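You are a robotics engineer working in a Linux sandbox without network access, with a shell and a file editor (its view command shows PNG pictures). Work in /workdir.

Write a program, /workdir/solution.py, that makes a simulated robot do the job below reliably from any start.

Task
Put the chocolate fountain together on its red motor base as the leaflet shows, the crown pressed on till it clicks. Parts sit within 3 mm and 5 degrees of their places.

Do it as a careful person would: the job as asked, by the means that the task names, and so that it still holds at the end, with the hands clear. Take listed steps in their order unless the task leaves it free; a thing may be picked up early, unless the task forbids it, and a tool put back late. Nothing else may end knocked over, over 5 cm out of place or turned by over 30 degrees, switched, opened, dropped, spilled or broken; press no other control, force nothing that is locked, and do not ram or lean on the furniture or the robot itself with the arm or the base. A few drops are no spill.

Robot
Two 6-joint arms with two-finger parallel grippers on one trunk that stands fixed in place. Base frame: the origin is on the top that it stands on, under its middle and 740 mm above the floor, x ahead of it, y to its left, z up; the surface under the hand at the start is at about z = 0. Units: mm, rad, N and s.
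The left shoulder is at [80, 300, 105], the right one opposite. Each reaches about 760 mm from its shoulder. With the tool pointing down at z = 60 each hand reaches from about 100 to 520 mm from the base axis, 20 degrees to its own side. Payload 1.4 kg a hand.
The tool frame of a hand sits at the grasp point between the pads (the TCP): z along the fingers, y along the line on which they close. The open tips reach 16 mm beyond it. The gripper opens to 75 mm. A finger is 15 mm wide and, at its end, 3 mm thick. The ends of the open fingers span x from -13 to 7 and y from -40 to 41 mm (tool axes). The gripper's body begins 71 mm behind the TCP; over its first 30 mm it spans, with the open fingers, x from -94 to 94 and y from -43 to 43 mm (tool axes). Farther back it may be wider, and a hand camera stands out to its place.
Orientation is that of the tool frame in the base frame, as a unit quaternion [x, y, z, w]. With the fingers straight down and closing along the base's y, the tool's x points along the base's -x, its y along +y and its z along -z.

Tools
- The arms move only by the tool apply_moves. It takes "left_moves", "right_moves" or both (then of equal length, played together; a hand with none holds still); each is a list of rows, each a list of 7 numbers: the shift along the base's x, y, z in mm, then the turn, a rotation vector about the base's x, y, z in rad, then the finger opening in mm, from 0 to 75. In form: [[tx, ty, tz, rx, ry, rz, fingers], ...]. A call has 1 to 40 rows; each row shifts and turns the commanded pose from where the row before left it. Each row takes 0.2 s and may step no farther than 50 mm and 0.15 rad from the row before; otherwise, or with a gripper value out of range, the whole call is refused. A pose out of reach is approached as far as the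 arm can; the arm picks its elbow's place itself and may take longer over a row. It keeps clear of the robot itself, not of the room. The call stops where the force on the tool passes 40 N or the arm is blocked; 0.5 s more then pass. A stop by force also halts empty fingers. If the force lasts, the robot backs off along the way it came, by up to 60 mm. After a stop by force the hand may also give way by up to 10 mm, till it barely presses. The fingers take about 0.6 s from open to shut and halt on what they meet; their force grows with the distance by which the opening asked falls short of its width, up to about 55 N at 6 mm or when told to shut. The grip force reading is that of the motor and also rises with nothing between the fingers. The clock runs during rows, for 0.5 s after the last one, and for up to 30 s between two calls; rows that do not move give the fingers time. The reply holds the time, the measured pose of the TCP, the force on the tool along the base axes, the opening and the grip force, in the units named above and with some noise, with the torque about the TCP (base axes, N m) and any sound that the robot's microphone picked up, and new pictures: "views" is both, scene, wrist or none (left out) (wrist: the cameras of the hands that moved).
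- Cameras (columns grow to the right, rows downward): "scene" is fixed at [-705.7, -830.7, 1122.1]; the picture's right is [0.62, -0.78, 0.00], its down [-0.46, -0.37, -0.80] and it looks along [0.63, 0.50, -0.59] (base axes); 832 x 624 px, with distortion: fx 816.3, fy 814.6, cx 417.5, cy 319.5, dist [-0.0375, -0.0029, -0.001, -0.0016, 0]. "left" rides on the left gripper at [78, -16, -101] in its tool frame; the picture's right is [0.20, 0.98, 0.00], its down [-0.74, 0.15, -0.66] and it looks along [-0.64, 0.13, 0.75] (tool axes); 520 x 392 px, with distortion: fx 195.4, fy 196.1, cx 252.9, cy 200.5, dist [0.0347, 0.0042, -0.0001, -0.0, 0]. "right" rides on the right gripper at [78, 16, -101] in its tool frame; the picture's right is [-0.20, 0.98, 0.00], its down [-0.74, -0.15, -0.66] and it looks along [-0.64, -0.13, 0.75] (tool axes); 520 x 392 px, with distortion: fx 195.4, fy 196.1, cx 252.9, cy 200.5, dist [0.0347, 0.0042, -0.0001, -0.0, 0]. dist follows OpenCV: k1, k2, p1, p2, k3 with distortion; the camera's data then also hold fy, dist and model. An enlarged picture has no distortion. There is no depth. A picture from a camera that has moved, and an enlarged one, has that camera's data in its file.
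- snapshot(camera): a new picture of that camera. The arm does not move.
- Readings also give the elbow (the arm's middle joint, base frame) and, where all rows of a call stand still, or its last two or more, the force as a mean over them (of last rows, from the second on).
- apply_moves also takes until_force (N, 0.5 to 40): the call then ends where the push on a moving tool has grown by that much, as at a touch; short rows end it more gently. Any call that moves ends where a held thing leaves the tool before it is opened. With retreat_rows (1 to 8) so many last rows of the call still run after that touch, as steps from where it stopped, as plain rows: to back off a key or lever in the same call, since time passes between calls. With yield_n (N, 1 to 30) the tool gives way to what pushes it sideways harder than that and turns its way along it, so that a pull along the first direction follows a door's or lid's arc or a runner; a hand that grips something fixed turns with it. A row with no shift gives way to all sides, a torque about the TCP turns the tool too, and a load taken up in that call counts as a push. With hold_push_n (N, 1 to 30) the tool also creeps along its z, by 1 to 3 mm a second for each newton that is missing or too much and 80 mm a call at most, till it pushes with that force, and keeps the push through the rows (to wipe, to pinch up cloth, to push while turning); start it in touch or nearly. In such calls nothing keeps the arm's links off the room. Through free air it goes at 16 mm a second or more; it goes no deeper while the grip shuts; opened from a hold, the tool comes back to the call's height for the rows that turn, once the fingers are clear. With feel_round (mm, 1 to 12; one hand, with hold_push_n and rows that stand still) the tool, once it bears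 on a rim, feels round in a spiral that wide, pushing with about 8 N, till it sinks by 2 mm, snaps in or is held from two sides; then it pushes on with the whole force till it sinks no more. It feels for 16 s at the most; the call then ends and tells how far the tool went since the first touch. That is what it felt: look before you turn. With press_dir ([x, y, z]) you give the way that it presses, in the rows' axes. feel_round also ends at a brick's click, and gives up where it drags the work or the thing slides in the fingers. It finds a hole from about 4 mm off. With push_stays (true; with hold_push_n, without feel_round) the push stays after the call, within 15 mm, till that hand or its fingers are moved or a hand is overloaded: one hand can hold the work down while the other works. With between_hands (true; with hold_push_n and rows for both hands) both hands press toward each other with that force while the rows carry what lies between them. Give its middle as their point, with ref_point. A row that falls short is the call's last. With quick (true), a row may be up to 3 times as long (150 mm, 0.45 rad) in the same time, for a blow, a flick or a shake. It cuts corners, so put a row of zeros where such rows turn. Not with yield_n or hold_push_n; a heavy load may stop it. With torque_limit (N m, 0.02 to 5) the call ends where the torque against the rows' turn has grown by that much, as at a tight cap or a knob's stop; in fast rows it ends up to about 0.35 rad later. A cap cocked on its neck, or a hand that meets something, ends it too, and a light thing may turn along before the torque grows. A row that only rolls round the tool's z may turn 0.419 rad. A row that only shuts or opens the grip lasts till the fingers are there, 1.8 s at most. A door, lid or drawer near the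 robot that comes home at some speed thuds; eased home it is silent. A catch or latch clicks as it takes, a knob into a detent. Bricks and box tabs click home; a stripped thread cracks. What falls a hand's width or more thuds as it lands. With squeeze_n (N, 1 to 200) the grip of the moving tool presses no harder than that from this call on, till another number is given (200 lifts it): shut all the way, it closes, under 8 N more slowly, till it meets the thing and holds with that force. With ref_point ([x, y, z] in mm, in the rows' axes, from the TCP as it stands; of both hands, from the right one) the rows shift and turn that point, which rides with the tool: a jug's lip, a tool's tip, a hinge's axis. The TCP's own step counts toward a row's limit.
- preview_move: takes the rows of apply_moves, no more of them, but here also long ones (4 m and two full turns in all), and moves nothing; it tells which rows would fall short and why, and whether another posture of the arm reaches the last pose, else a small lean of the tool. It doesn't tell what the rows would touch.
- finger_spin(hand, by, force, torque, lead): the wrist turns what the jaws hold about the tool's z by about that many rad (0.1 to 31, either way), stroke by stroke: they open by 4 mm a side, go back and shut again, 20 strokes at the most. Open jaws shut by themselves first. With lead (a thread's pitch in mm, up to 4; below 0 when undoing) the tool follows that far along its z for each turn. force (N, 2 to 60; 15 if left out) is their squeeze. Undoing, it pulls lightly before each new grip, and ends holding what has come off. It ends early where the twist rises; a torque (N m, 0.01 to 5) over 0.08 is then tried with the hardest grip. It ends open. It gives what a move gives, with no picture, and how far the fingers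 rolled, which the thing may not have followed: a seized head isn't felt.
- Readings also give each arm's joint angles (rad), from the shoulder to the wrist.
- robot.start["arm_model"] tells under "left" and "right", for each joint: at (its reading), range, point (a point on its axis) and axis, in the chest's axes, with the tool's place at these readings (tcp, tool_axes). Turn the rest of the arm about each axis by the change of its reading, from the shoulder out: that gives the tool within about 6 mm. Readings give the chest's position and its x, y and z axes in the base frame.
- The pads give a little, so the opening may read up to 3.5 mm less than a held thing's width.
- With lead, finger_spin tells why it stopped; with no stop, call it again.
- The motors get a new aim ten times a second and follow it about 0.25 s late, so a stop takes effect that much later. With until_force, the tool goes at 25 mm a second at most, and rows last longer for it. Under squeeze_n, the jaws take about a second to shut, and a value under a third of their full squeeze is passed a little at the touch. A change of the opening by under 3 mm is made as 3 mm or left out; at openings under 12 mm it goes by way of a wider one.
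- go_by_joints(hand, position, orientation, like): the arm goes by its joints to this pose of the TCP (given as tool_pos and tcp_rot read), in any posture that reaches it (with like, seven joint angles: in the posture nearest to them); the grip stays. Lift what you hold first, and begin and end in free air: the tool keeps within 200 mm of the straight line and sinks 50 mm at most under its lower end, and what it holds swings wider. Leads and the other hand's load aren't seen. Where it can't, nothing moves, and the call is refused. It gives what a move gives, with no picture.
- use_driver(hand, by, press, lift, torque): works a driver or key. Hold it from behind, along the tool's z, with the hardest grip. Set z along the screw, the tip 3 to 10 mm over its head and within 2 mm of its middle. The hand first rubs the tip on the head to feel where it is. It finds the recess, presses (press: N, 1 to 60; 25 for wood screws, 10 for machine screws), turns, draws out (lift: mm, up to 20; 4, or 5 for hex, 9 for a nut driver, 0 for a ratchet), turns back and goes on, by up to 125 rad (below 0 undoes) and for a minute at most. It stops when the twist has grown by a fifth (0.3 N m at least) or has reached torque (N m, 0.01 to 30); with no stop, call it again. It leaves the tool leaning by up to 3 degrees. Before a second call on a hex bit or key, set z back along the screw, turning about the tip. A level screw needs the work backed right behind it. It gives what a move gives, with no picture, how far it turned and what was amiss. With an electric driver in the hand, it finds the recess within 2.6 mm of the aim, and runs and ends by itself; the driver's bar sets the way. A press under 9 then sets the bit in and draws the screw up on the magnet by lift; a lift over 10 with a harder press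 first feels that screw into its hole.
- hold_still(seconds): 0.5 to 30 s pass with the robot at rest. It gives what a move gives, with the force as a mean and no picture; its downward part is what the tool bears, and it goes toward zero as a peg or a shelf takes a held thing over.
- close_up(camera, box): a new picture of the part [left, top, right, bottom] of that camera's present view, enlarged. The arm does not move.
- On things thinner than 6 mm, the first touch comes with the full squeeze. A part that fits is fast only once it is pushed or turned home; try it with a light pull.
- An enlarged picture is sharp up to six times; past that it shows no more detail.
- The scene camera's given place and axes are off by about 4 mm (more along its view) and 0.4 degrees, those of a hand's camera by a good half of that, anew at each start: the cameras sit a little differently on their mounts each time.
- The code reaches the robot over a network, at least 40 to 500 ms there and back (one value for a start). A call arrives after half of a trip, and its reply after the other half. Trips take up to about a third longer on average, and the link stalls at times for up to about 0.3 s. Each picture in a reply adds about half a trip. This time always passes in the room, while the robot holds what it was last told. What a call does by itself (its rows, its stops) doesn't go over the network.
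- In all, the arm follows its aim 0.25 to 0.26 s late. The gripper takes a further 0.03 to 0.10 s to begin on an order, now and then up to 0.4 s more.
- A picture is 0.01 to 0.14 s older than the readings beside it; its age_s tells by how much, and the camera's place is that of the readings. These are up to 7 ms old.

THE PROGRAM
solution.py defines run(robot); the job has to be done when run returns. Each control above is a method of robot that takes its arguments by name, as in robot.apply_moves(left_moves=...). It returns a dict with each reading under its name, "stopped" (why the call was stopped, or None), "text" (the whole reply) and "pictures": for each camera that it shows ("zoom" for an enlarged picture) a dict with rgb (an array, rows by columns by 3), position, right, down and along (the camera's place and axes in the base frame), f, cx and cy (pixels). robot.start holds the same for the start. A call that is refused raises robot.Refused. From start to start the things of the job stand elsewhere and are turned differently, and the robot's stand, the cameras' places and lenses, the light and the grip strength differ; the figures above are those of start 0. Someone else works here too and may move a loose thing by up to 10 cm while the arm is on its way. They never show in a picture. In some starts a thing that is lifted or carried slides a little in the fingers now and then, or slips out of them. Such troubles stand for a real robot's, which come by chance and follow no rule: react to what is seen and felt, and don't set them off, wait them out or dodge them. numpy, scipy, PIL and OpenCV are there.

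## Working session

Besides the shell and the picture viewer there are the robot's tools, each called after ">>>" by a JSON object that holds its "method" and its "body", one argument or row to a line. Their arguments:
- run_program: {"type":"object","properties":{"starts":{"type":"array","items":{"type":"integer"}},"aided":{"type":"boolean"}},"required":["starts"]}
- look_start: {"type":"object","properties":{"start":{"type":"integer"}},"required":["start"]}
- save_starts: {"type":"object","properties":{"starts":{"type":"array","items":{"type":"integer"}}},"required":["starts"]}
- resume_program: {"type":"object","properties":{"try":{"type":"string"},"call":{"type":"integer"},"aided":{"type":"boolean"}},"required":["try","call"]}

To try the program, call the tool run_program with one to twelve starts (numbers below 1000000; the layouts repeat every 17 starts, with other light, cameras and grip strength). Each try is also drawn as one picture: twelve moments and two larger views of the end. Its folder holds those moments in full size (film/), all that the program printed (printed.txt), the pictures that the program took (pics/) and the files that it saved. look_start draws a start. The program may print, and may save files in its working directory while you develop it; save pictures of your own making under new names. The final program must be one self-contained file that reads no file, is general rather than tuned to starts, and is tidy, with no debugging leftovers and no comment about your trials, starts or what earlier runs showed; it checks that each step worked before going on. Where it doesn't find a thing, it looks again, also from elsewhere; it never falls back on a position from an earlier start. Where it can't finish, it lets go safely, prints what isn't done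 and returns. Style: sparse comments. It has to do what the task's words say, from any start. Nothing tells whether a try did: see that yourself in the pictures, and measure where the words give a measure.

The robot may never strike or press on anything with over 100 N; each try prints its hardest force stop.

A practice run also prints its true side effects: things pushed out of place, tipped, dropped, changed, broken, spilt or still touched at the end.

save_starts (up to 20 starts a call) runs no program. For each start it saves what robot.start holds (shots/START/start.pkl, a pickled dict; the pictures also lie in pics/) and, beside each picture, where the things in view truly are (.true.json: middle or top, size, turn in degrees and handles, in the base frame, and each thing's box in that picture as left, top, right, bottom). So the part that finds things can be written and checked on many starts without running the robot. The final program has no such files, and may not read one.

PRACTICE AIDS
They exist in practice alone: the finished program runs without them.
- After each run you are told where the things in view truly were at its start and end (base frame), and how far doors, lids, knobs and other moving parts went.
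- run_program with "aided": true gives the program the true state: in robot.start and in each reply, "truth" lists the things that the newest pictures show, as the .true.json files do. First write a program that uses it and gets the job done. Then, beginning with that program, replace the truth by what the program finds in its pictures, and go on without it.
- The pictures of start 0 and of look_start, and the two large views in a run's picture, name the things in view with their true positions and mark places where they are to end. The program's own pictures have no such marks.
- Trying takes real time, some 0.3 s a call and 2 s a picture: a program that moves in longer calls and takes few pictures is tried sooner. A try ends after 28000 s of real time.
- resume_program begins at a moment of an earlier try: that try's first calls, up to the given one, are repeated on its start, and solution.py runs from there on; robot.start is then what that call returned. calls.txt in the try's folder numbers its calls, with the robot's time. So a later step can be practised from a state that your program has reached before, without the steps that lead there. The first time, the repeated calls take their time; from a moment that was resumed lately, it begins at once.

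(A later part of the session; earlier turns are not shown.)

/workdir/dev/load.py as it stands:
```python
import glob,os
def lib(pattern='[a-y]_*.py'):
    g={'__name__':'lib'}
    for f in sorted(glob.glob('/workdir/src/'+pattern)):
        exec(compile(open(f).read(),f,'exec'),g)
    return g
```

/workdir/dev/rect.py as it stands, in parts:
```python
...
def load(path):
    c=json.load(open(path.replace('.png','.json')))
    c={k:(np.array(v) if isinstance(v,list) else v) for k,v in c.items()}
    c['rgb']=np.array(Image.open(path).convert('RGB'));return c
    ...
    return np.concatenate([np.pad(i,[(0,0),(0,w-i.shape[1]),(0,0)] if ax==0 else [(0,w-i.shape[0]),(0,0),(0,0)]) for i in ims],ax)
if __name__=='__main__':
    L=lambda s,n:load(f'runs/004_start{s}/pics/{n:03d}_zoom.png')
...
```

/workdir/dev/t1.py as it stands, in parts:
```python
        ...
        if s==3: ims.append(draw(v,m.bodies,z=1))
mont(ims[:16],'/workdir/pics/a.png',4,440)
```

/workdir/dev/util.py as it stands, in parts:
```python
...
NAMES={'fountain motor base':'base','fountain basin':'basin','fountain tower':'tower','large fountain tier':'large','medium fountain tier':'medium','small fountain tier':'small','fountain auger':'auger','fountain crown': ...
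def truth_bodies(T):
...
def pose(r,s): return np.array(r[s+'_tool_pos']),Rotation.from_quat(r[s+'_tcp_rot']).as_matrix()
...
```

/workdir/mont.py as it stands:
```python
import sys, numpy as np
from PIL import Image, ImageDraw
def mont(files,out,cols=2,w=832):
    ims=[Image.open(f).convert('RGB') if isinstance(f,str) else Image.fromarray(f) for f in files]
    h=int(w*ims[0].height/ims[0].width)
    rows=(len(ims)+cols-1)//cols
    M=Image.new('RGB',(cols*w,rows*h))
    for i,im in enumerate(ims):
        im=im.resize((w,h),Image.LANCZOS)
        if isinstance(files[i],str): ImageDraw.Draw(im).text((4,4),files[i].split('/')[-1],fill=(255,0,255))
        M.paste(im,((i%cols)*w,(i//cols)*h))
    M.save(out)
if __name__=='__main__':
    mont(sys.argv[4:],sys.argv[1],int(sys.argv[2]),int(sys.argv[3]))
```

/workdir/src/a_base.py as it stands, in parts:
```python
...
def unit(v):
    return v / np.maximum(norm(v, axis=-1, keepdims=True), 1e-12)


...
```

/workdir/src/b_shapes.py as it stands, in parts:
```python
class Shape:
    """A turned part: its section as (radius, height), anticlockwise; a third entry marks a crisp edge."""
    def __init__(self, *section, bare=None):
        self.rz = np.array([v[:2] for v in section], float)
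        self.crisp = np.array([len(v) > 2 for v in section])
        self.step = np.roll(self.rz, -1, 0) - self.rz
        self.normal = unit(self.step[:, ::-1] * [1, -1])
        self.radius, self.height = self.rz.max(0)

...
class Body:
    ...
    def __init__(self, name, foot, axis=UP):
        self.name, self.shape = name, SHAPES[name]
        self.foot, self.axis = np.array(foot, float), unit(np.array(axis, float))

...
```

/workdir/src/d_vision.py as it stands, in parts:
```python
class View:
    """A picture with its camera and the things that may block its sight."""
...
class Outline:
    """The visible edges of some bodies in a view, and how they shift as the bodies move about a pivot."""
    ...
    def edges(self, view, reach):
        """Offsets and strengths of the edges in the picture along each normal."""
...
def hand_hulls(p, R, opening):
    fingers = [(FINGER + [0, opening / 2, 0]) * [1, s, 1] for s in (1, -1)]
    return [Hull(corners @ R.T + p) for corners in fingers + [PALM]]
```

>>> {"method": "run_program", "body": {
  "starts": [14,13,5,2,11,16],
  "aided": true
}}

```text
start 14: the program ran to its end; ended at 3 s after 8 calls; force stops 0; side effects: none; picture: runs/007_start14/film.png
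truly, at the start (base frame, mm): fountain motor base middle [239.0, 235.0, 51.0], turned -157.0 degrees; fountain basin middle [196.0, 520.0, 19.0], turned -5.0 degrees; fountain tower middle [455.0, 302.0, 77.0], turned -162.0 degrees; large fountain tier middle [182.0, 18.0, 17.0], turned -27.0 degrees; medium fountain tier middle [431.0, 54.0, 17.0], turned -161.0 degrees; small fountain tier middle [384.0, -72.0, 17.0], turned -80.0 degrees; fountain auger middle [360.0, 516.0, 11.0], turned 3.0 degrees; fountain crown middle [502.0, -72.0, 10.0], turned -101.0 degrees; black filter foam middle [425.0, -285.0, 45.0], turned -90.0 degrees; blue filter foam middle [425.0, -375.0, 45.0], turned -90.0 degrees; filter grid middle [285.0, -311.0, 50.0], turned -90.0 degrees; filter grid middle [285.0, -266.0, 50.0], turned -90.0 degrees; filter impeller middle [285.0, -359.0, 27.0], turned -90.0 degrees; drip stand middle [285.0, -315.0, 13.0], turned -90.0 degrees; carbon cartridge middle [425.0, -460.0, 45.0], turned -90.0 degrees; chocolate fountain leaflet middle [625.0, 193.0, 133.0], turned -90.0 degrees
truly, at the end (base frame, mm): fountain motor base middle [239.0, 235.0, 51.0], turned -157.0 degrees; fountain basin middle [196.0, 520.0, 19.0], turned -5.0 degrees; fountain tower middle [455.0, 302.0, 77.0], turned -162.0 degrees; large fountain tier middle [182.0, 18.0, 17.0], turned -27.0 degrees; medium fountain tier middle [431.0, 54.0, 17.0], turned -161.0 degrees; small fountain tier middle [384.0, -72.0, 17.0], turned -80.0 degrees; fountain auger middle [360.0, 516.0, 11.0], turned 3.0 degrees; fountain crown middle [502.0, -72.0, 10.0], turned -101.0 degrees; black filter foam middle [425.0, -285.0, 45.0], turned -90.0 degrees; blue filter foam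 middle [425.0, -375.0, 45.0], turned -90.0 degrees; filter grid middle [285.0, -311.0, 50.0], turned -90.0 degrees; filter grid middle [285.0, -266.0, 50.0], turned -90.0 degrees; filter impeller middle [285.0, -359.0, 27.0], turned -90.0 degrees; drip stand middle [285.0, -315.0, 13.0], turned -90.0 degrees; carbon cartridge middle [425.0, -460.0, 45.0], turned -90.0 degrees; chocolate fountain leaflet middle [625.0, 193.0, 133.0], turned -90.0 degrees

start 13: the program ran to its end; ended at 1 s after 8 calls; force stops 0; side effects: none; picture: runs/007_start13/film.png
truly, at the start (base frame, mm): fountain motor base middle [327.0, -187.0, 51.0], turned -89.0 degrees; fountain basin middle [221.0, 128.0, 19.0], turned 169.0 degrees; fountain tower middle [202.0, -37.0, 77.0], turned 54.0 degrees; large fountain tier middle [60.0, -134.0, 17.0], turned -8.0 degrees; medium fountain tier middle [219.0, -345.0, 17.0], turned -177.0 degrees; small fountain tier middle [398.0, -359.0, 17.0], turned -19.0 degrees; fountain auger middle [393.0, 111.0, 11.0], turned -4.0 degrees; fountain crown middle [291.0, -469.0, 10.0], turned -148.0 degrees; black filter foam middle [325.0, -535.0, 45.0], turned -90.0 degrees; chocolate fountain leaflet middle [533.0, -55.0, 133.0], turned -90.0 degrees; filter grid middle [185.0, -516.0, 50.0], turned -90.0 degrees; blue filter foam middle [325.0, -625.0, 45.0], turned -90.0 degrees; filter grid middle [185.0, -561.0, 50.0], turned -90.0 degrees; drip stand middle [185.0, -565.0, 13.0], turned -90.0 degrees; filter impeller middle [185.0, -609.0, 27.0], turned -90.0 degrees; carbon cartridge middle [325.0, -710.0, 45.0], turned -90.0 degrees
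truly, at the end (base frame, mm): fountain motor base middle [327.0, -187.0, 51.0], turned -89.0 degrees; fountain basin middle [221.0, 128.0, 19.0], turned 169.0 degrees; fountain tower middle [202.0, -37.0, 77.0], turned 54.0 degrees; large fountain tier middle [60.0, -134.0, 17.0], turned -8.0 degrees; medium fountain tier middle [219.0, -345.0, 17.0], turned -177.0 degrees; small fountain tier middle [398.0, -359.0, 17.0], turned -19.0 degrees; fountain auger middle [393.0, 111.0, 11.0], turned -4.0 degrees; fountain crown middle [291.0, -469.0, 10.0], turned -148.0 degrees; black filter foam middle [325.0, -535.0, 45.0], turned -90.0 degrees; chocolate fountain leaflet middle [533.0, -55.0, 133.0], turned -90.0 degrees; filter grid middle [185.0, -516.0, 50.0], turned -90.0 degrees; blue filter foam middle [325.0, -625.0, 45.0], turned -90.0 degrees; filter grid middle [185.0, -561.0, 50.0], turned -90.0 degrees; drip stand middle [185.0, -565.0, 13.0], turned -90.0 degrees; filter impeller middle [185.0, -609.0, 27.0], turned -90.0 degrees; carbon cartridge middle [325.0, -710.0, 45.0], turned -90.0 degrees

start 5: the program ran to its end; ended at 2 s after 8 calls; force stops 0; side effects: none; picture: runs/007_start5/film.png
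truly, at the start (base frame, mm): fountain motor base middle [297.0, 206.0, 51.0], turned -19.0 degrees; fountain basin middle [306.0, 479.0, 19.0], turned -27.0 degrees; fountain tower middle [422.0, 65.0, 77.0], turned 73.0 degrees; large fountain tier middle [234.0, 14.0, 17.0], turned 58.0 degrees; medium fountain tier middle [200.0, -166.0, 17.0], turned 164.0 degrees; small fountain tier middle [487.0, -64.0, 17.0], turned -21.0 degrees; fountain auger middle [464.0, 394.0, 11.0], turned -11.0 degrees; fountain crown middle [477.0, 146.0, 10.0], turned 0.0 degrees; black filter foam middle [425.0, -285.0, 45.0], turned -90.0 degrees; blue filter foam middle [425.0, -375.0, 45.0], turned -90.0 degrees; filter grid middle [285.0, -311.0, 50.0], turned -90.0 degrees; filter grid middle [285.0, -266.0, 50.0], turned -90.0 degrees; filter impeller middle [285.0, -359.0, 27.0], turned -90.0 degrees; drip stand middle [285.0, -315.0, 13.0], turned -90.0 degrees; carbon cartridge middle [425.0, -460.0, 45.0], turned -90.0 degrees; chocolate fountain leaflet middle [633.0, 261.0, 133.0], turned -90.0 degrees
truly, at the end (base frame, mm): fountain motor base middle [297.0, 206.0, 51.0], turned -19.0 degrees; fountain basin middle [306.0, 479.0, 19.0], turned -27.0 degrees; fountain tower middle [422.0, 65.0, 77.0], turned 73.0 degrees; large fountain tier middle [234.0, 14.0, 17.0], turned 58.0 degrees; medium fountain tier middle [200.0, -166.0, 17.0], turned 164.0 degrees; small fountain tier middle [487.0, -64.0, 17.0], turned -21.0 degrees; fountain auger middle [464.0, 394.0, 11.0], turned -11.0 degrees; fountain crown middle [477.0, 146.0, 10.0], turned 0.0 degrees; black filter foam middle [425.0, -285.0, 45.0], turned -90.0 degrees; blue filter foam middle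 [425.0, -375.0, 45.0], turned -90.0 degrees; filter grid middle [285.0, -311.0, 50.0], turned -90.0 degrees; filter grid middle [285.0, -266.0, 50.0], turned -90.0 degrees; filter impeller middle [285.0, -359.0, 27.0], turned -90.0 degrees; drip stand middle [285.0, -315.0, 13.0], turned -90.0 degrees; carbon cartridge middle [425.0, -460.0, 45.0], turned -90.0 degrees; chocolate fountain leaflet middle [633.0, 261.0, 133.0], turned -90.0 degrees

start 2: the program ran to its end; ended at 2 s after 8 calls; force stops 0; side effects: none; picture: runs/007_start2/film.png
truly, at the start (base frame, mm): fountain motor base middle [387.0, 240.0, 51.0], turned -108.0 degrees; fountain basin middle [218.0, 485.0, 19.0], turned 122.0 degrees; fountain tower middle [334.0, 63.0, 77.0], turned 170.0 degrees; large fountain tier middle [198.0, 61.0, 17.0], turned 104.0 degrees; medium fountain tier middle [218.0, -104.0, 17.0], turned -7.0 degrees; small fountain tier middle [440.0, 49.0, 17.0], turned 155.0 degrees; fountain auger middle [454.0, 460.0, 11.0], turned 15.0 degrees; fountain crown middle [332.0, -148.0, 10.0], turned 56.0 degrees; black filter foam middle [425.0, -285.0, 45.0], turned -90.0 degrees; blue filter foam middle [425.0, -375.0, 45.0], turned -90.0 degrees; filter grid middle [285.0, -311.0, 50.0], turned -90.0 degrees; filter grid middle [285.0, -266.0, 50.0], turned -90.0 degrees; filter impeller middle [285.0, -359.0, 27.0], turned -90.0 degrees; drip stand middle [285.0, -315.0, 13.0], turned -90.0 degrees; carbon cartridge middle [425.0, -460.0, 45.0], turned -90.0 degrees; chocolate fountain leaflet middle [628.0, 273.0, 133.0], turned -87.0 degrees
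truly, at the end (base frame, mm): fountain motor base middle [387.0, 240.0, 51.0], turned -108.0 degrees; fountain basin middle [218.0, 485.0, 19.0], turned 122.0 degrees; fountain tower middle [334.0, 63.0, 77.0], turned 170.0 degrees; large fountain tier middle [198.0, 61.0, 17.0], turned 104.0 degrees; medium fountain tier middle [218.0, -104.0, 17.0], turned -7.0 degrees; small fountain tier middle [440.0, 49.0, 17.0], turned 155.0 degrees; fountain auger middle [454.0, 460.0, 11.0], turned 15.0 degrees; fountain crown middle [332.0, -148.0, 10.0], turned 56.0 degrees; black filter foam middle [425.0, -285.0, 45.0], turned -90.0 degrees; blue filter foam middle [425.0, -375.0, 45.0], turned -90.0 degrees; filter grid middle [285.0, -311.0, 50.0], turned -90.0 degrees; filter grid middle [285.0, -266.0, 50.0], turned -90.0 degrees; filter impeller middle [285.0, -359.0, 27.0], turned -90.0 degrees; drip stand middle [285.0, -315.0, 13.0], turned -90.0 degrees; carbon cartridge middle [425.0, -460.0, 45.0], turned -90.0 degrees; chocolate fountain leaflet middle [628.0, 273.0, 133.0], turned -87.0 degrees

start 11: the program ran to its end; ended at 4 s after 8 calls; force stops 0; side effects: none; picture: runs/007_start11/film.png
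truly, at the start (base frame, mm): fountain motor base middle [229.0, 237.0, 51.0], turned -37.0 degrees; fountain basin middle [157.0, 478.0, 19.0], turned -122.0 degrees; fountain tower middle [417.0, 96.0, 77.0], turned -101.0 degrees; large fountain tier middle [249.0, 49.0, 17.0], turned -93.0 degrees; medium fountain tier middle [436.0, -14.0, 17.0], turned 64.0 degrees; small fountain tier middle [561.0, -205.0, 17.0], turned 123.0 degrees; fountain auger middle [374.0, 497.0, 11.0], turned 20.0 degrees; fountain crown middle [407.0, 190.0, 10.0], turned -117.0 degrees; black filter foam middle [425.0, -285.0, 45.0], turned -90.0 degrees; blue filter foam middle [425.0, -375.0, 45.0], turned -90.0 degrees; filter grid middle [285.0, -311.0, 50.0], turned -90.0 degrees; filter grid middle [285.0, -266.0, 50.0], turned -90.0 degrees; filter impeller middle [285.0, -359.0, 27.0], turned -90.0 degrees; drip stand middle [285.0, -315.0, 13.0], turned -90.0 degrees; carbon cartridge middle [425.0, -460.0, 45.0], turned -90.0 degrees; chocolate fountain leaflet middle [633.0, 234.0, 133.0], turned -89.0 degrees
truly, at the end (base frame, mm): fountain motor base middle [229.0, 237.0, 51.0], turned -37.0 degrees; fountain basin middle [157.0, 478.0, 19.0], turned -122.0 degrees; fountain tower middle [417.0, 96.0, 77.0], turned -101.0 degrees; large fountain tier middle [249.0, 49.0, 17.0], turned -93.0 degrees; medium fountain tier middle [436.0, -14.0, 17.0], turned 64.0 degrees; small fountain tier middle [561.0, -205.0, 17.0], turned 123.0 degrees; fountain auger middle [374.0, 497.0, 11.0], turned 20.0 degrees; fountain crown middle [407.0, 190.0, 10.0], turned -117.0 degrees; black filter foam middle [425.0, -285.0, 45.0], turned -90.0 degrees; blue filter foam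 middle [425.0, -375.0, 45.0], turned -90.0 degrees; filter grid middle [285.0, -311.0, 50.0], turned -90.0 degrees; filter grid middle [285.0, -266.0, 50.0], turned -90.0 degrees; filter impeller middle [285.0, -359.0, 27.0], turned -90.0 degrees; drip stand middle [285.0, -315.0, 13.0], turned -90.0 degrees; carbon cartridge middle [425.0, -460.0, 45.0], turned -90.0 degrees; chocolate fountain leaflet middle [633.0, 234.0, 133.0], turned -89.0 degrees

start 16: the program ran to its end; ended at 1 s after 8 calls; force stops 0; side effects: none; picture: runs/007_start16/film.png
truly, at the start (base frame, mm): fountain motor base middle [231.0, -104.0, 51.0], turned 81.0 degrees; fountain basin middle [168.0, 133.0, 19.0], turned -74.0 degrees; fountain tower middle [370.0, -102.0, 77.0], turned -176.0 degrees; large fountain tier middle [196.0, -287.0, 17.0], turned -104.0 degrees; medium fountain tier middle [436.0, -472.0, 17.0], turned 149.0 degrees; small fountain tier middle [349.0, -258.0, 17.0], turned -59.0 degrees; fountain auger middle [362.0, 125.0, 11.0], turned 3.0 degrees; fountain crown middle [242.0, -422.0, 10.0], turned -1.0 degrees; chocolate fountain leaflet middle [580.0, -129.0, 133.0], turned -92.0 degrees; black filter foam middle [375.0, -635.0, 45.0], turned -90.0 degrees; filter grid middle [235.0, -616.0, 50.0], turned -90.0 degrees; filter grid middle [235.0, -661.0, 50.0], turned -90.0 degrees; drip stand middle [235.0, -665.0, 13.0], turned -90.0 degrees
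truly, at the end (base frame, mm): fountain motor base middle [231.0, -104.0, 51.0], turned 81.0 degrees; fountain basin middle [168.0, 133.0, 19.0], turned -74.0 degrees; fountain tower middle [370.0, -102.0, 77.0], turned -176.0 degrees; large fountain tier middle [196.0, -287.0, 17.0], turned -104.0 degrees; medium fountain tier middle [436.0, -472.0, 17.0], turned 149.0 degrees; small fountain tier middle [349.0, -258.0, 17.0], turned -59.0 degrees; fountain auger middle [362.0, 125.0, 11.0], turned 3.0 degrees; fountain crown middle [242.0, -422.0, 10.0], turned -1.0 degrees; chocolate fountain leaflet middle [580.0, -129.0, 133.0], turned -92.0 degrees; black filter foam middle [375.0, -635.0, 45.0], turned -90.0 degrees; filter grid middle [235.0, -616.0, 50.0], turned -90.0 degrees; filter grid middle [235.0, -661.0, 50.0], turned -90.0 degrees; drip stand middle [235.0, -665.0, 13.0], turned -90.0 degrees
```

```bash
cd /workdir/dev; cat > bundle.py <<'EOF'
from util import *
import glob
def data(name):
    out=[]
    for f in sorted(glob.glob('/workdir/runs/00[67]_start*/log.pkl')):
        D=pickle.load(open(f,'rb'));B=truth_bodies(D['start']['truth'])
        for e in D['log']:
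            if NAMES.get(e['kind'])==name:
                if 'r' in e:
                    p,R=pose(e['r'],e['side']);out.append((View(e['zoom'],hand_hulls(p,R,75)),B[name],[9,9,9,.06,.06,.06],p))
                else: out.append((View(e['zoom']),B[name],[5,5,5,.004,.004,.004],None))
    return out
def refine(name,fixed,its=4,items=None,out='a',minscore=.5):
    sh=SHAPES[name];rz0=sh.rz.copy();n=len(rz0)
    items=items or data(name)
    ms=[fit(v,[b],sp,pivot=pv) for v,b,sp,pv in items]
    for it in range(its):
        H=np.eye(2*n)*3.;g=-3*(sh.rz-rz0).ravel()
        for (i,k) in fixed: H[2*i+k,2*i+k]+=1e7
        for i in range(n):   # keep cylinders cylinders, flats flat
            j=(i+1)%n
            for k in (0,1):
                if abs(rz0[i,k]-rz0[j,k])<1e-9:
                    e=np.zeros(2*n);e[2*i+k]=1;e[2*j+k]=-1;H+=1e7*np.outer(e,e)
        for k,(v,b,sp,pv) in enumerate(items):
            m=ms[k]=fit(v,ms[k].bodies,[.5,.5,.5,.004,.004,.004] if pv is not None else [.5,.5,.5,1e-4,1e-4,1e-4]) if it else ms[k]
            if m.score<minscore: continue
            b=m.bodies[0];L=Outline(v,[b],(),b.middle,3.)
            off,st=L.edges(v,5);W=st*np.exp(-.5*(off/(2. if it<2 else 1.))**2);pk=W.argmax(1);w=W.max(1)*.3;d=off[np.arange(len(pk)),pk]
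            z=(L.points-b.foot)@b.axis;rv=L.points-b.foot-z[:,None]*b.axis;r=norm(rv,axis=1)
            x=np.c_[r,z][:,None]-sh.rz;s=np.clip((x*sh.step).sum(2)/(sh.step**2).sum(1),0,1)
            seg=norm(x-s[...,None]*sh.step,axis=2).argmin(1);s=s[np.arange(len(s)),seg]
            Jr=(L.across[:,:3]*unit(rv)).sum(1);Jz=L.across[:,:3]@b.axis
            J=np.zeros((len(s),2*n));ii=np.arange(len(s))
            for idx,ww in ((seg,1-s),((seg+1)%n,s)):
                J[ii,2*idx]+=Jr*ww;J[ii,2*idx+1]+=Jz*ww
            A=L.across;P=np.diag(1/np.square([5,5,5,.06,.06,.06] if pv is not None else [5,5,5,.004,.004,.004]))
            K=np.linalg.inv(A.T@(w[:,None]*A)+P);JA=J.T@(w[:,None]*A)
            H+=J.T@(w[:,None]*J)-JA@K@JA.T;g+=J.T@(w*d)-JA@K@A.T@(w*d)
        new=sh.rz+np.linalg.solve(H,g).reshape(n,2);new[rz0[:,0]==0,0]=0
        sh.__init__(*[(*v,1) if c else tuple(v) for v,c in zip(new,sh.crisp)])
    sd=np.sqrt(np.diag(np.linalg.inv(H))).reshape(n,2)
    print(name,'scores',np.round([m.score for m in ms],2))
    print('  ',' '.join('(%.2f,%.2f)%s'%(*v,'?' if s.max()>.3 else '') for v,s in zip(sh.rz,sd)))
    return items,ms
def crop(v,b,z=2.):
    L=Outline(v,[b],(),np.zeros(3),3.);lo=L.uv.min(0)-8;hi=L.uv.max(0)+8;c=(lo+hi)/2;h=max((hi-lo)[0]*.75,(hi-lo)[1])/2;s=300/h
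    M=np.array([[s,0,400-s*c[0]],[0,s,300-s*c[1]]]);im=cv2.warpAffine(v.rgb,M,(800,600),flags=cv2.INTER_CUBIC)
    im=(255*(im/255)**.8).astype(np.uint8)
    for u in L.uv[::2]: cv2.circle(im,tuple(np.rint((M@[*u,1])*16).astype(int)),14,(0,255,0),-1,cv2.LINE_AA,4)
    return im
if __name__=='__main__':
    ims=[]
    for name,fixed in (('large',[(0,0),(0,1)]),('basin',[(1,1),(4,0)]),('crown',[(1,0),(1,1)])):
        items,ms=refine(name,fixed)
        k=[i for i in range(len(ms)) if ms[i].score>.45]
        ims+=[crop(items[i][0],ms[i].bodies[0]) for i in (k[1],[j for j in k if items[j][3] is None][0],k[-1])]
    mont(ims,'/workdir/pics/a.png',3,600)
    for name,fixed in (('medium',[(0,0),(0,1)]),('small',[(0,0),(0,1)]),('tower',[(1,1),(8,1)]),('base',[(4,0),(7,1)]),('auger',[(1,1),(4,1)])):
        refine(name,fixed)
EOF
python bundle.py
```

```text
large scores [0.84 0.84 0.82 0.84 0.81 0.79 0.91 0.88 0.87 0.61 0.17 0.86 0.88 0.89]
   (60.00,-0.00) (58.00,8.15) (42.00,17.00)? (25.02,21.14) (25.02,33.06) (22.51,33.06) (22.51,18.53) (41.00,15.00)? (58.00,-0.00)?
basin scores [0.69 0.39 0.66 0.65 0.69 0.71 0.74 0.63 0.62 0.41 0.37 0.35]
   (8.55,-0.00) (70.38,-0.00) (82.50,31.87) (87.00,34.09) (87.00,34.97) (81.39,33.50) (70.63,4.39) (12.80,4.39) (12.80,17.10) (11.29,19.07) (8.55,19.07)
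crown scores [0.69 0.67 0.71 0.72 0.72 0.7  0.76 0.64 0.71 0.7  0.68 0.51]
   (17.82,0.00) (20.00,0.00) (20.00,19.82) (16.17,19.82) (16.17,12.15) (8.15,12.15) (8.15,8.69) (17.82,8.69)
medium scores [0.67 0.68 0.72 0.82 0.84 0.81 0.73 0.77 0.77 0.77 0.67]
   (49.00,0.00) (47.61,6.21) (36.63,17.59)? (22.53,21.13) (22.53,33.09) (20.03,33.09) (20.03,18.61) (34.50,16.00)? (47.77,0.00)?
small scores [0.81 0.73 0.84 0.81 0.85 0.9  0.86 0.73 0.79 0.78 0.82 0.8  0.8 ]
   (38.00,0.00) (35.99,7.54) (29.76,17.26) (20.01,21.09) (20.01,33.04) (17.49,33.04) (17.49,18.56) (28.00,16.00)? (36.79,0.00)
tower scores [0.64 0.86 0.81 0.83 0.85 0.5  0.8  0.79 0.78]
   (13.31,0.00) (24.50,0.00) (24.50,61.69) (22.00,61.69) (22.00,93.73) (19.50,93.73) (19.50,123.76) (16.98,123.76) (16.98,154.00) (13.31,154.00)
base scores [0.77 0.74 0.9  0.88 0.91 0.83 0.56 0.73 0.69 0.79 0.74 0.81]
   (0.00,1.17)? (66.17,1.17)? (66.17,3.22)? (69.91,3.22) (74.00,11.49) (65.98,61.87) (61.37,66.00) (7.88,66.00) (7.88,86.54) (6.73,88.01) (4.02,88.01) (4.02,99.77) (2.62,101.11)? (0.00,101.11)?
auger scores [0.69 0.53 0.64 0.6  0.61 0.69 0.68 0.43 0.48 0.4  0.53 0.51]
   (4.70,0.00)? (11.30,0.00) (11.30,16.06) (6.01,16.06) (6.01,160.00) (0.00,160.00)? (0.00,14.00)? (4.70,14.00)?
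```

View /workdir/pics/a.png

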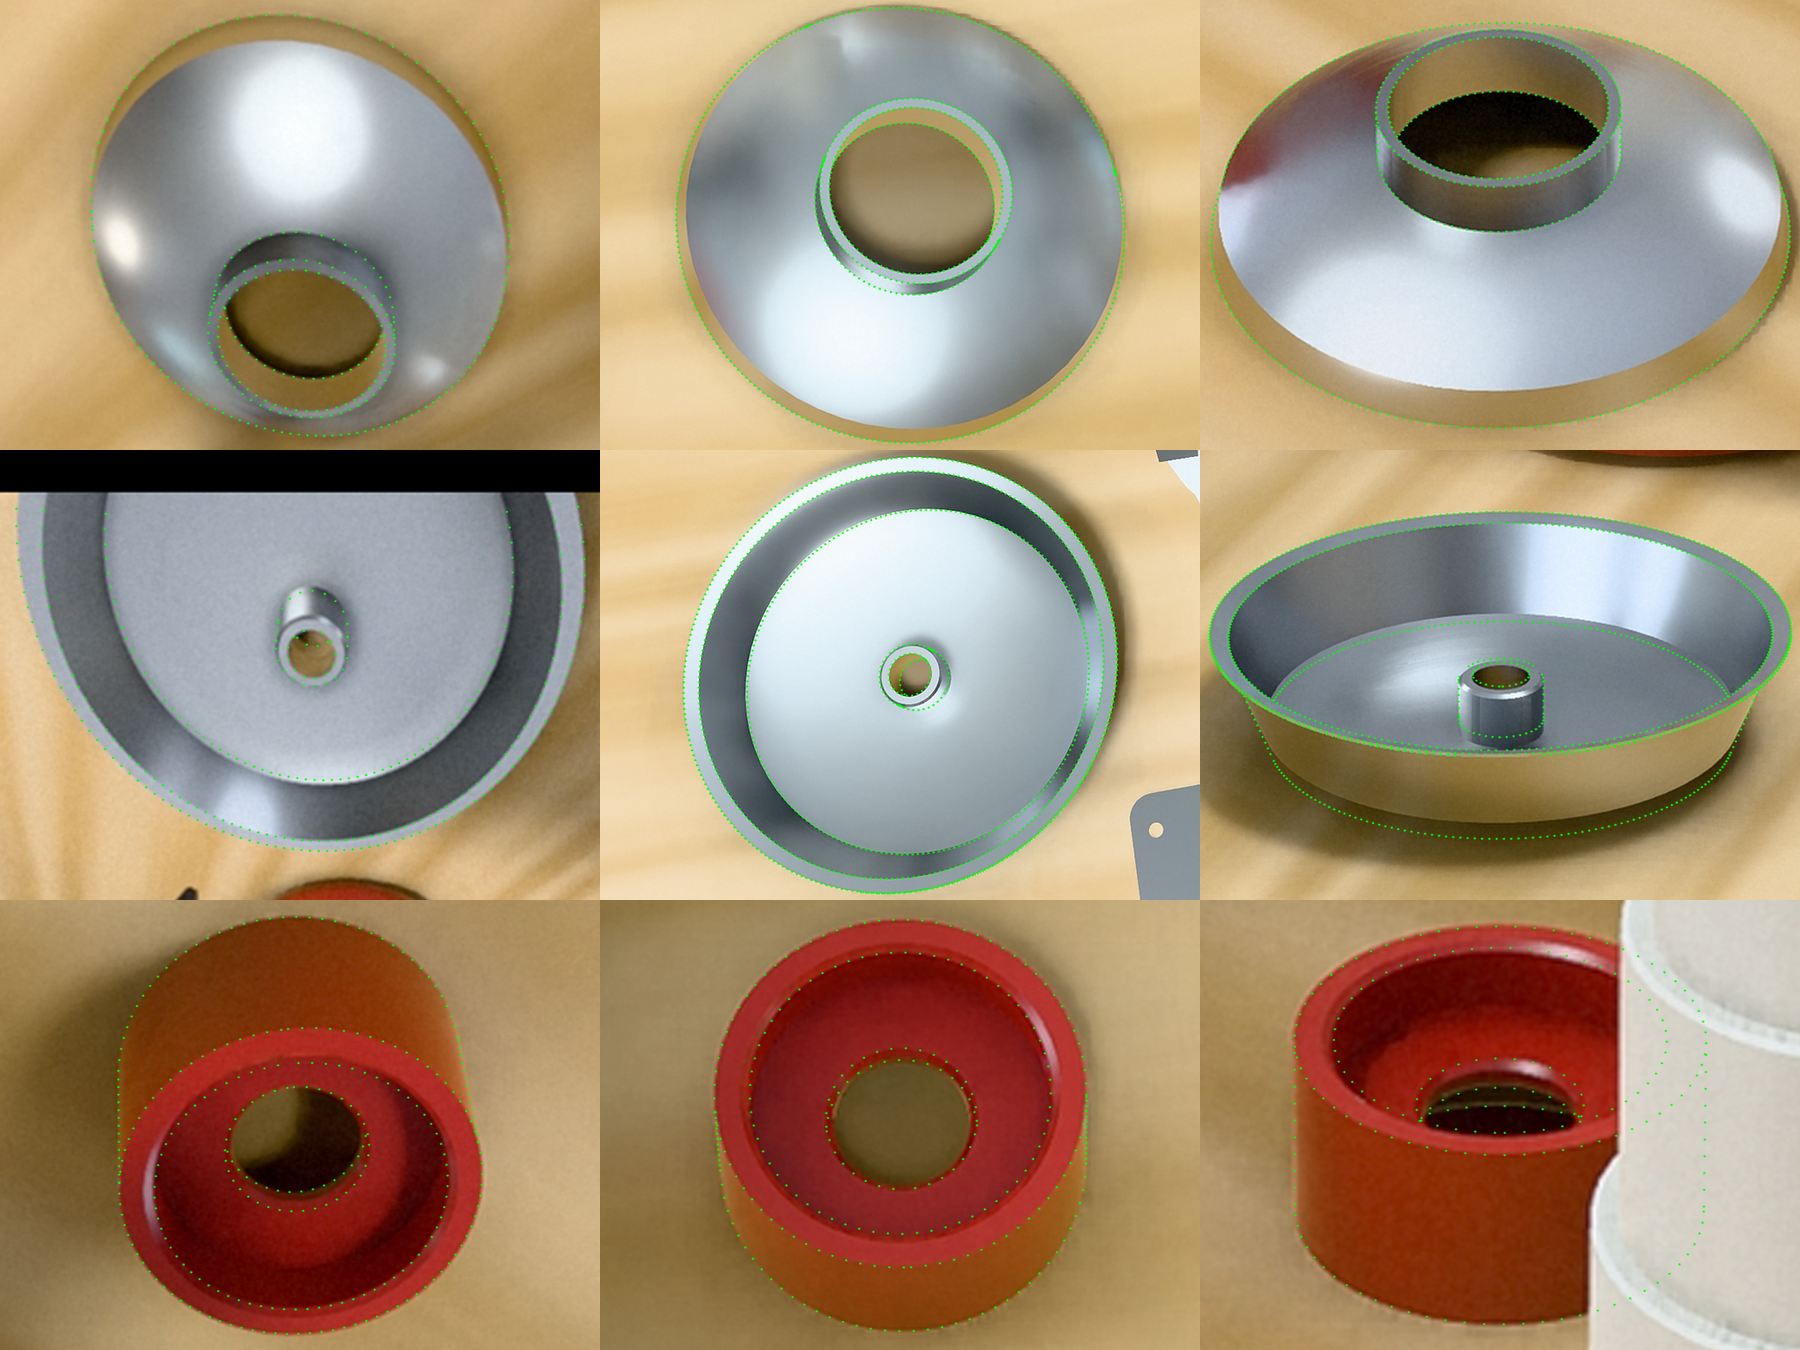

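```bash
cd /workdir/dev; cat > b2.py <<'EOF'
from bundle import *
SHAPES['basin']=Shape((8.5,0,1),(62,0.01),(71,4),(82.5,33),(87,35.2),(87,36,1),(81.4,34.5,1),(70,7,1),(12.8,3,1),(12.8,18.5,1),(11.3,20,1),(8.5,20,1))
SHAPES['crown']=Shape((17.5,0,1),(20,0,1),(20,20,1),(16.2,20,1),(15,18.8,1),(15,12.5,1),(8.2,12.5,1),(7,11.3,1),(7,9),(17.5,9))
SHAPES['auger']=Shape((4.7, 0, 1), (11.3, 0, 1), (11.3, 16, 1), (6, 16), (6, 160, 1), (0, 160), (0, 14), (4.7, 14))
ims=[]
for name,fixed in (('basin',[(0,1),(9,0),(5,0)]),('crown',[(1,0),(1,1)]),('auger',[(1,1),(4,1)])):
    items,ms=refine(name,fixed,its=6,minscore=.35)
    k=[i for i in range(len(ms)) if ms[i].score>.4]
    ims+=[crop(items[i][0],ms[i].bodies[0]) for i in (k[0],[j for j in k if items[j][3] is None][1],k[-1 if name=='basin' else -3])]
mont(ims,'/workdir/pics/a.png',3,600)
EOF
python b2.py
```

```text
basin scores [0.87 0.84 0.87 0.88 0.89 0.93 0.9  0.83 0.76 0.54 0.43 0.4 ]
   (8.68,0.00) (62.07,-0.09)? (70.83,5.23) (83.27,32.45) (87.00,35.39) (87.00,36.10) (81.37,34.64) (70.49,8.32) (12.80,2.14) (12.80,18.08) (11.77,19.14) (8.68,19.14)
crown scores [0.58 0.52 0.58 0.59 0.59 0.58 0.61 0.56 0.61 0.61 0.57 0.46]
   (17.96,0.00) (20.00,0.00) (20.00,19.81) (16.18,19.81) (15.28,18.56) (15.28,12.18) (8.16,12.18) (7.47,11.18) (7.47,9.57) (17.96,9.57)
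auger scores [0.69 0.52 0.66 0.6  0.62 0.68 0.68 0.43 0.52 0.44 0.55 0.54]
   (5.22,0.00) (11.37,-0.00) (11.37,16.08) (6.01,16.08) (6.01,160.00) (0.00,160.00)? (0.00,14.00)? (5.22,14.00)?
```

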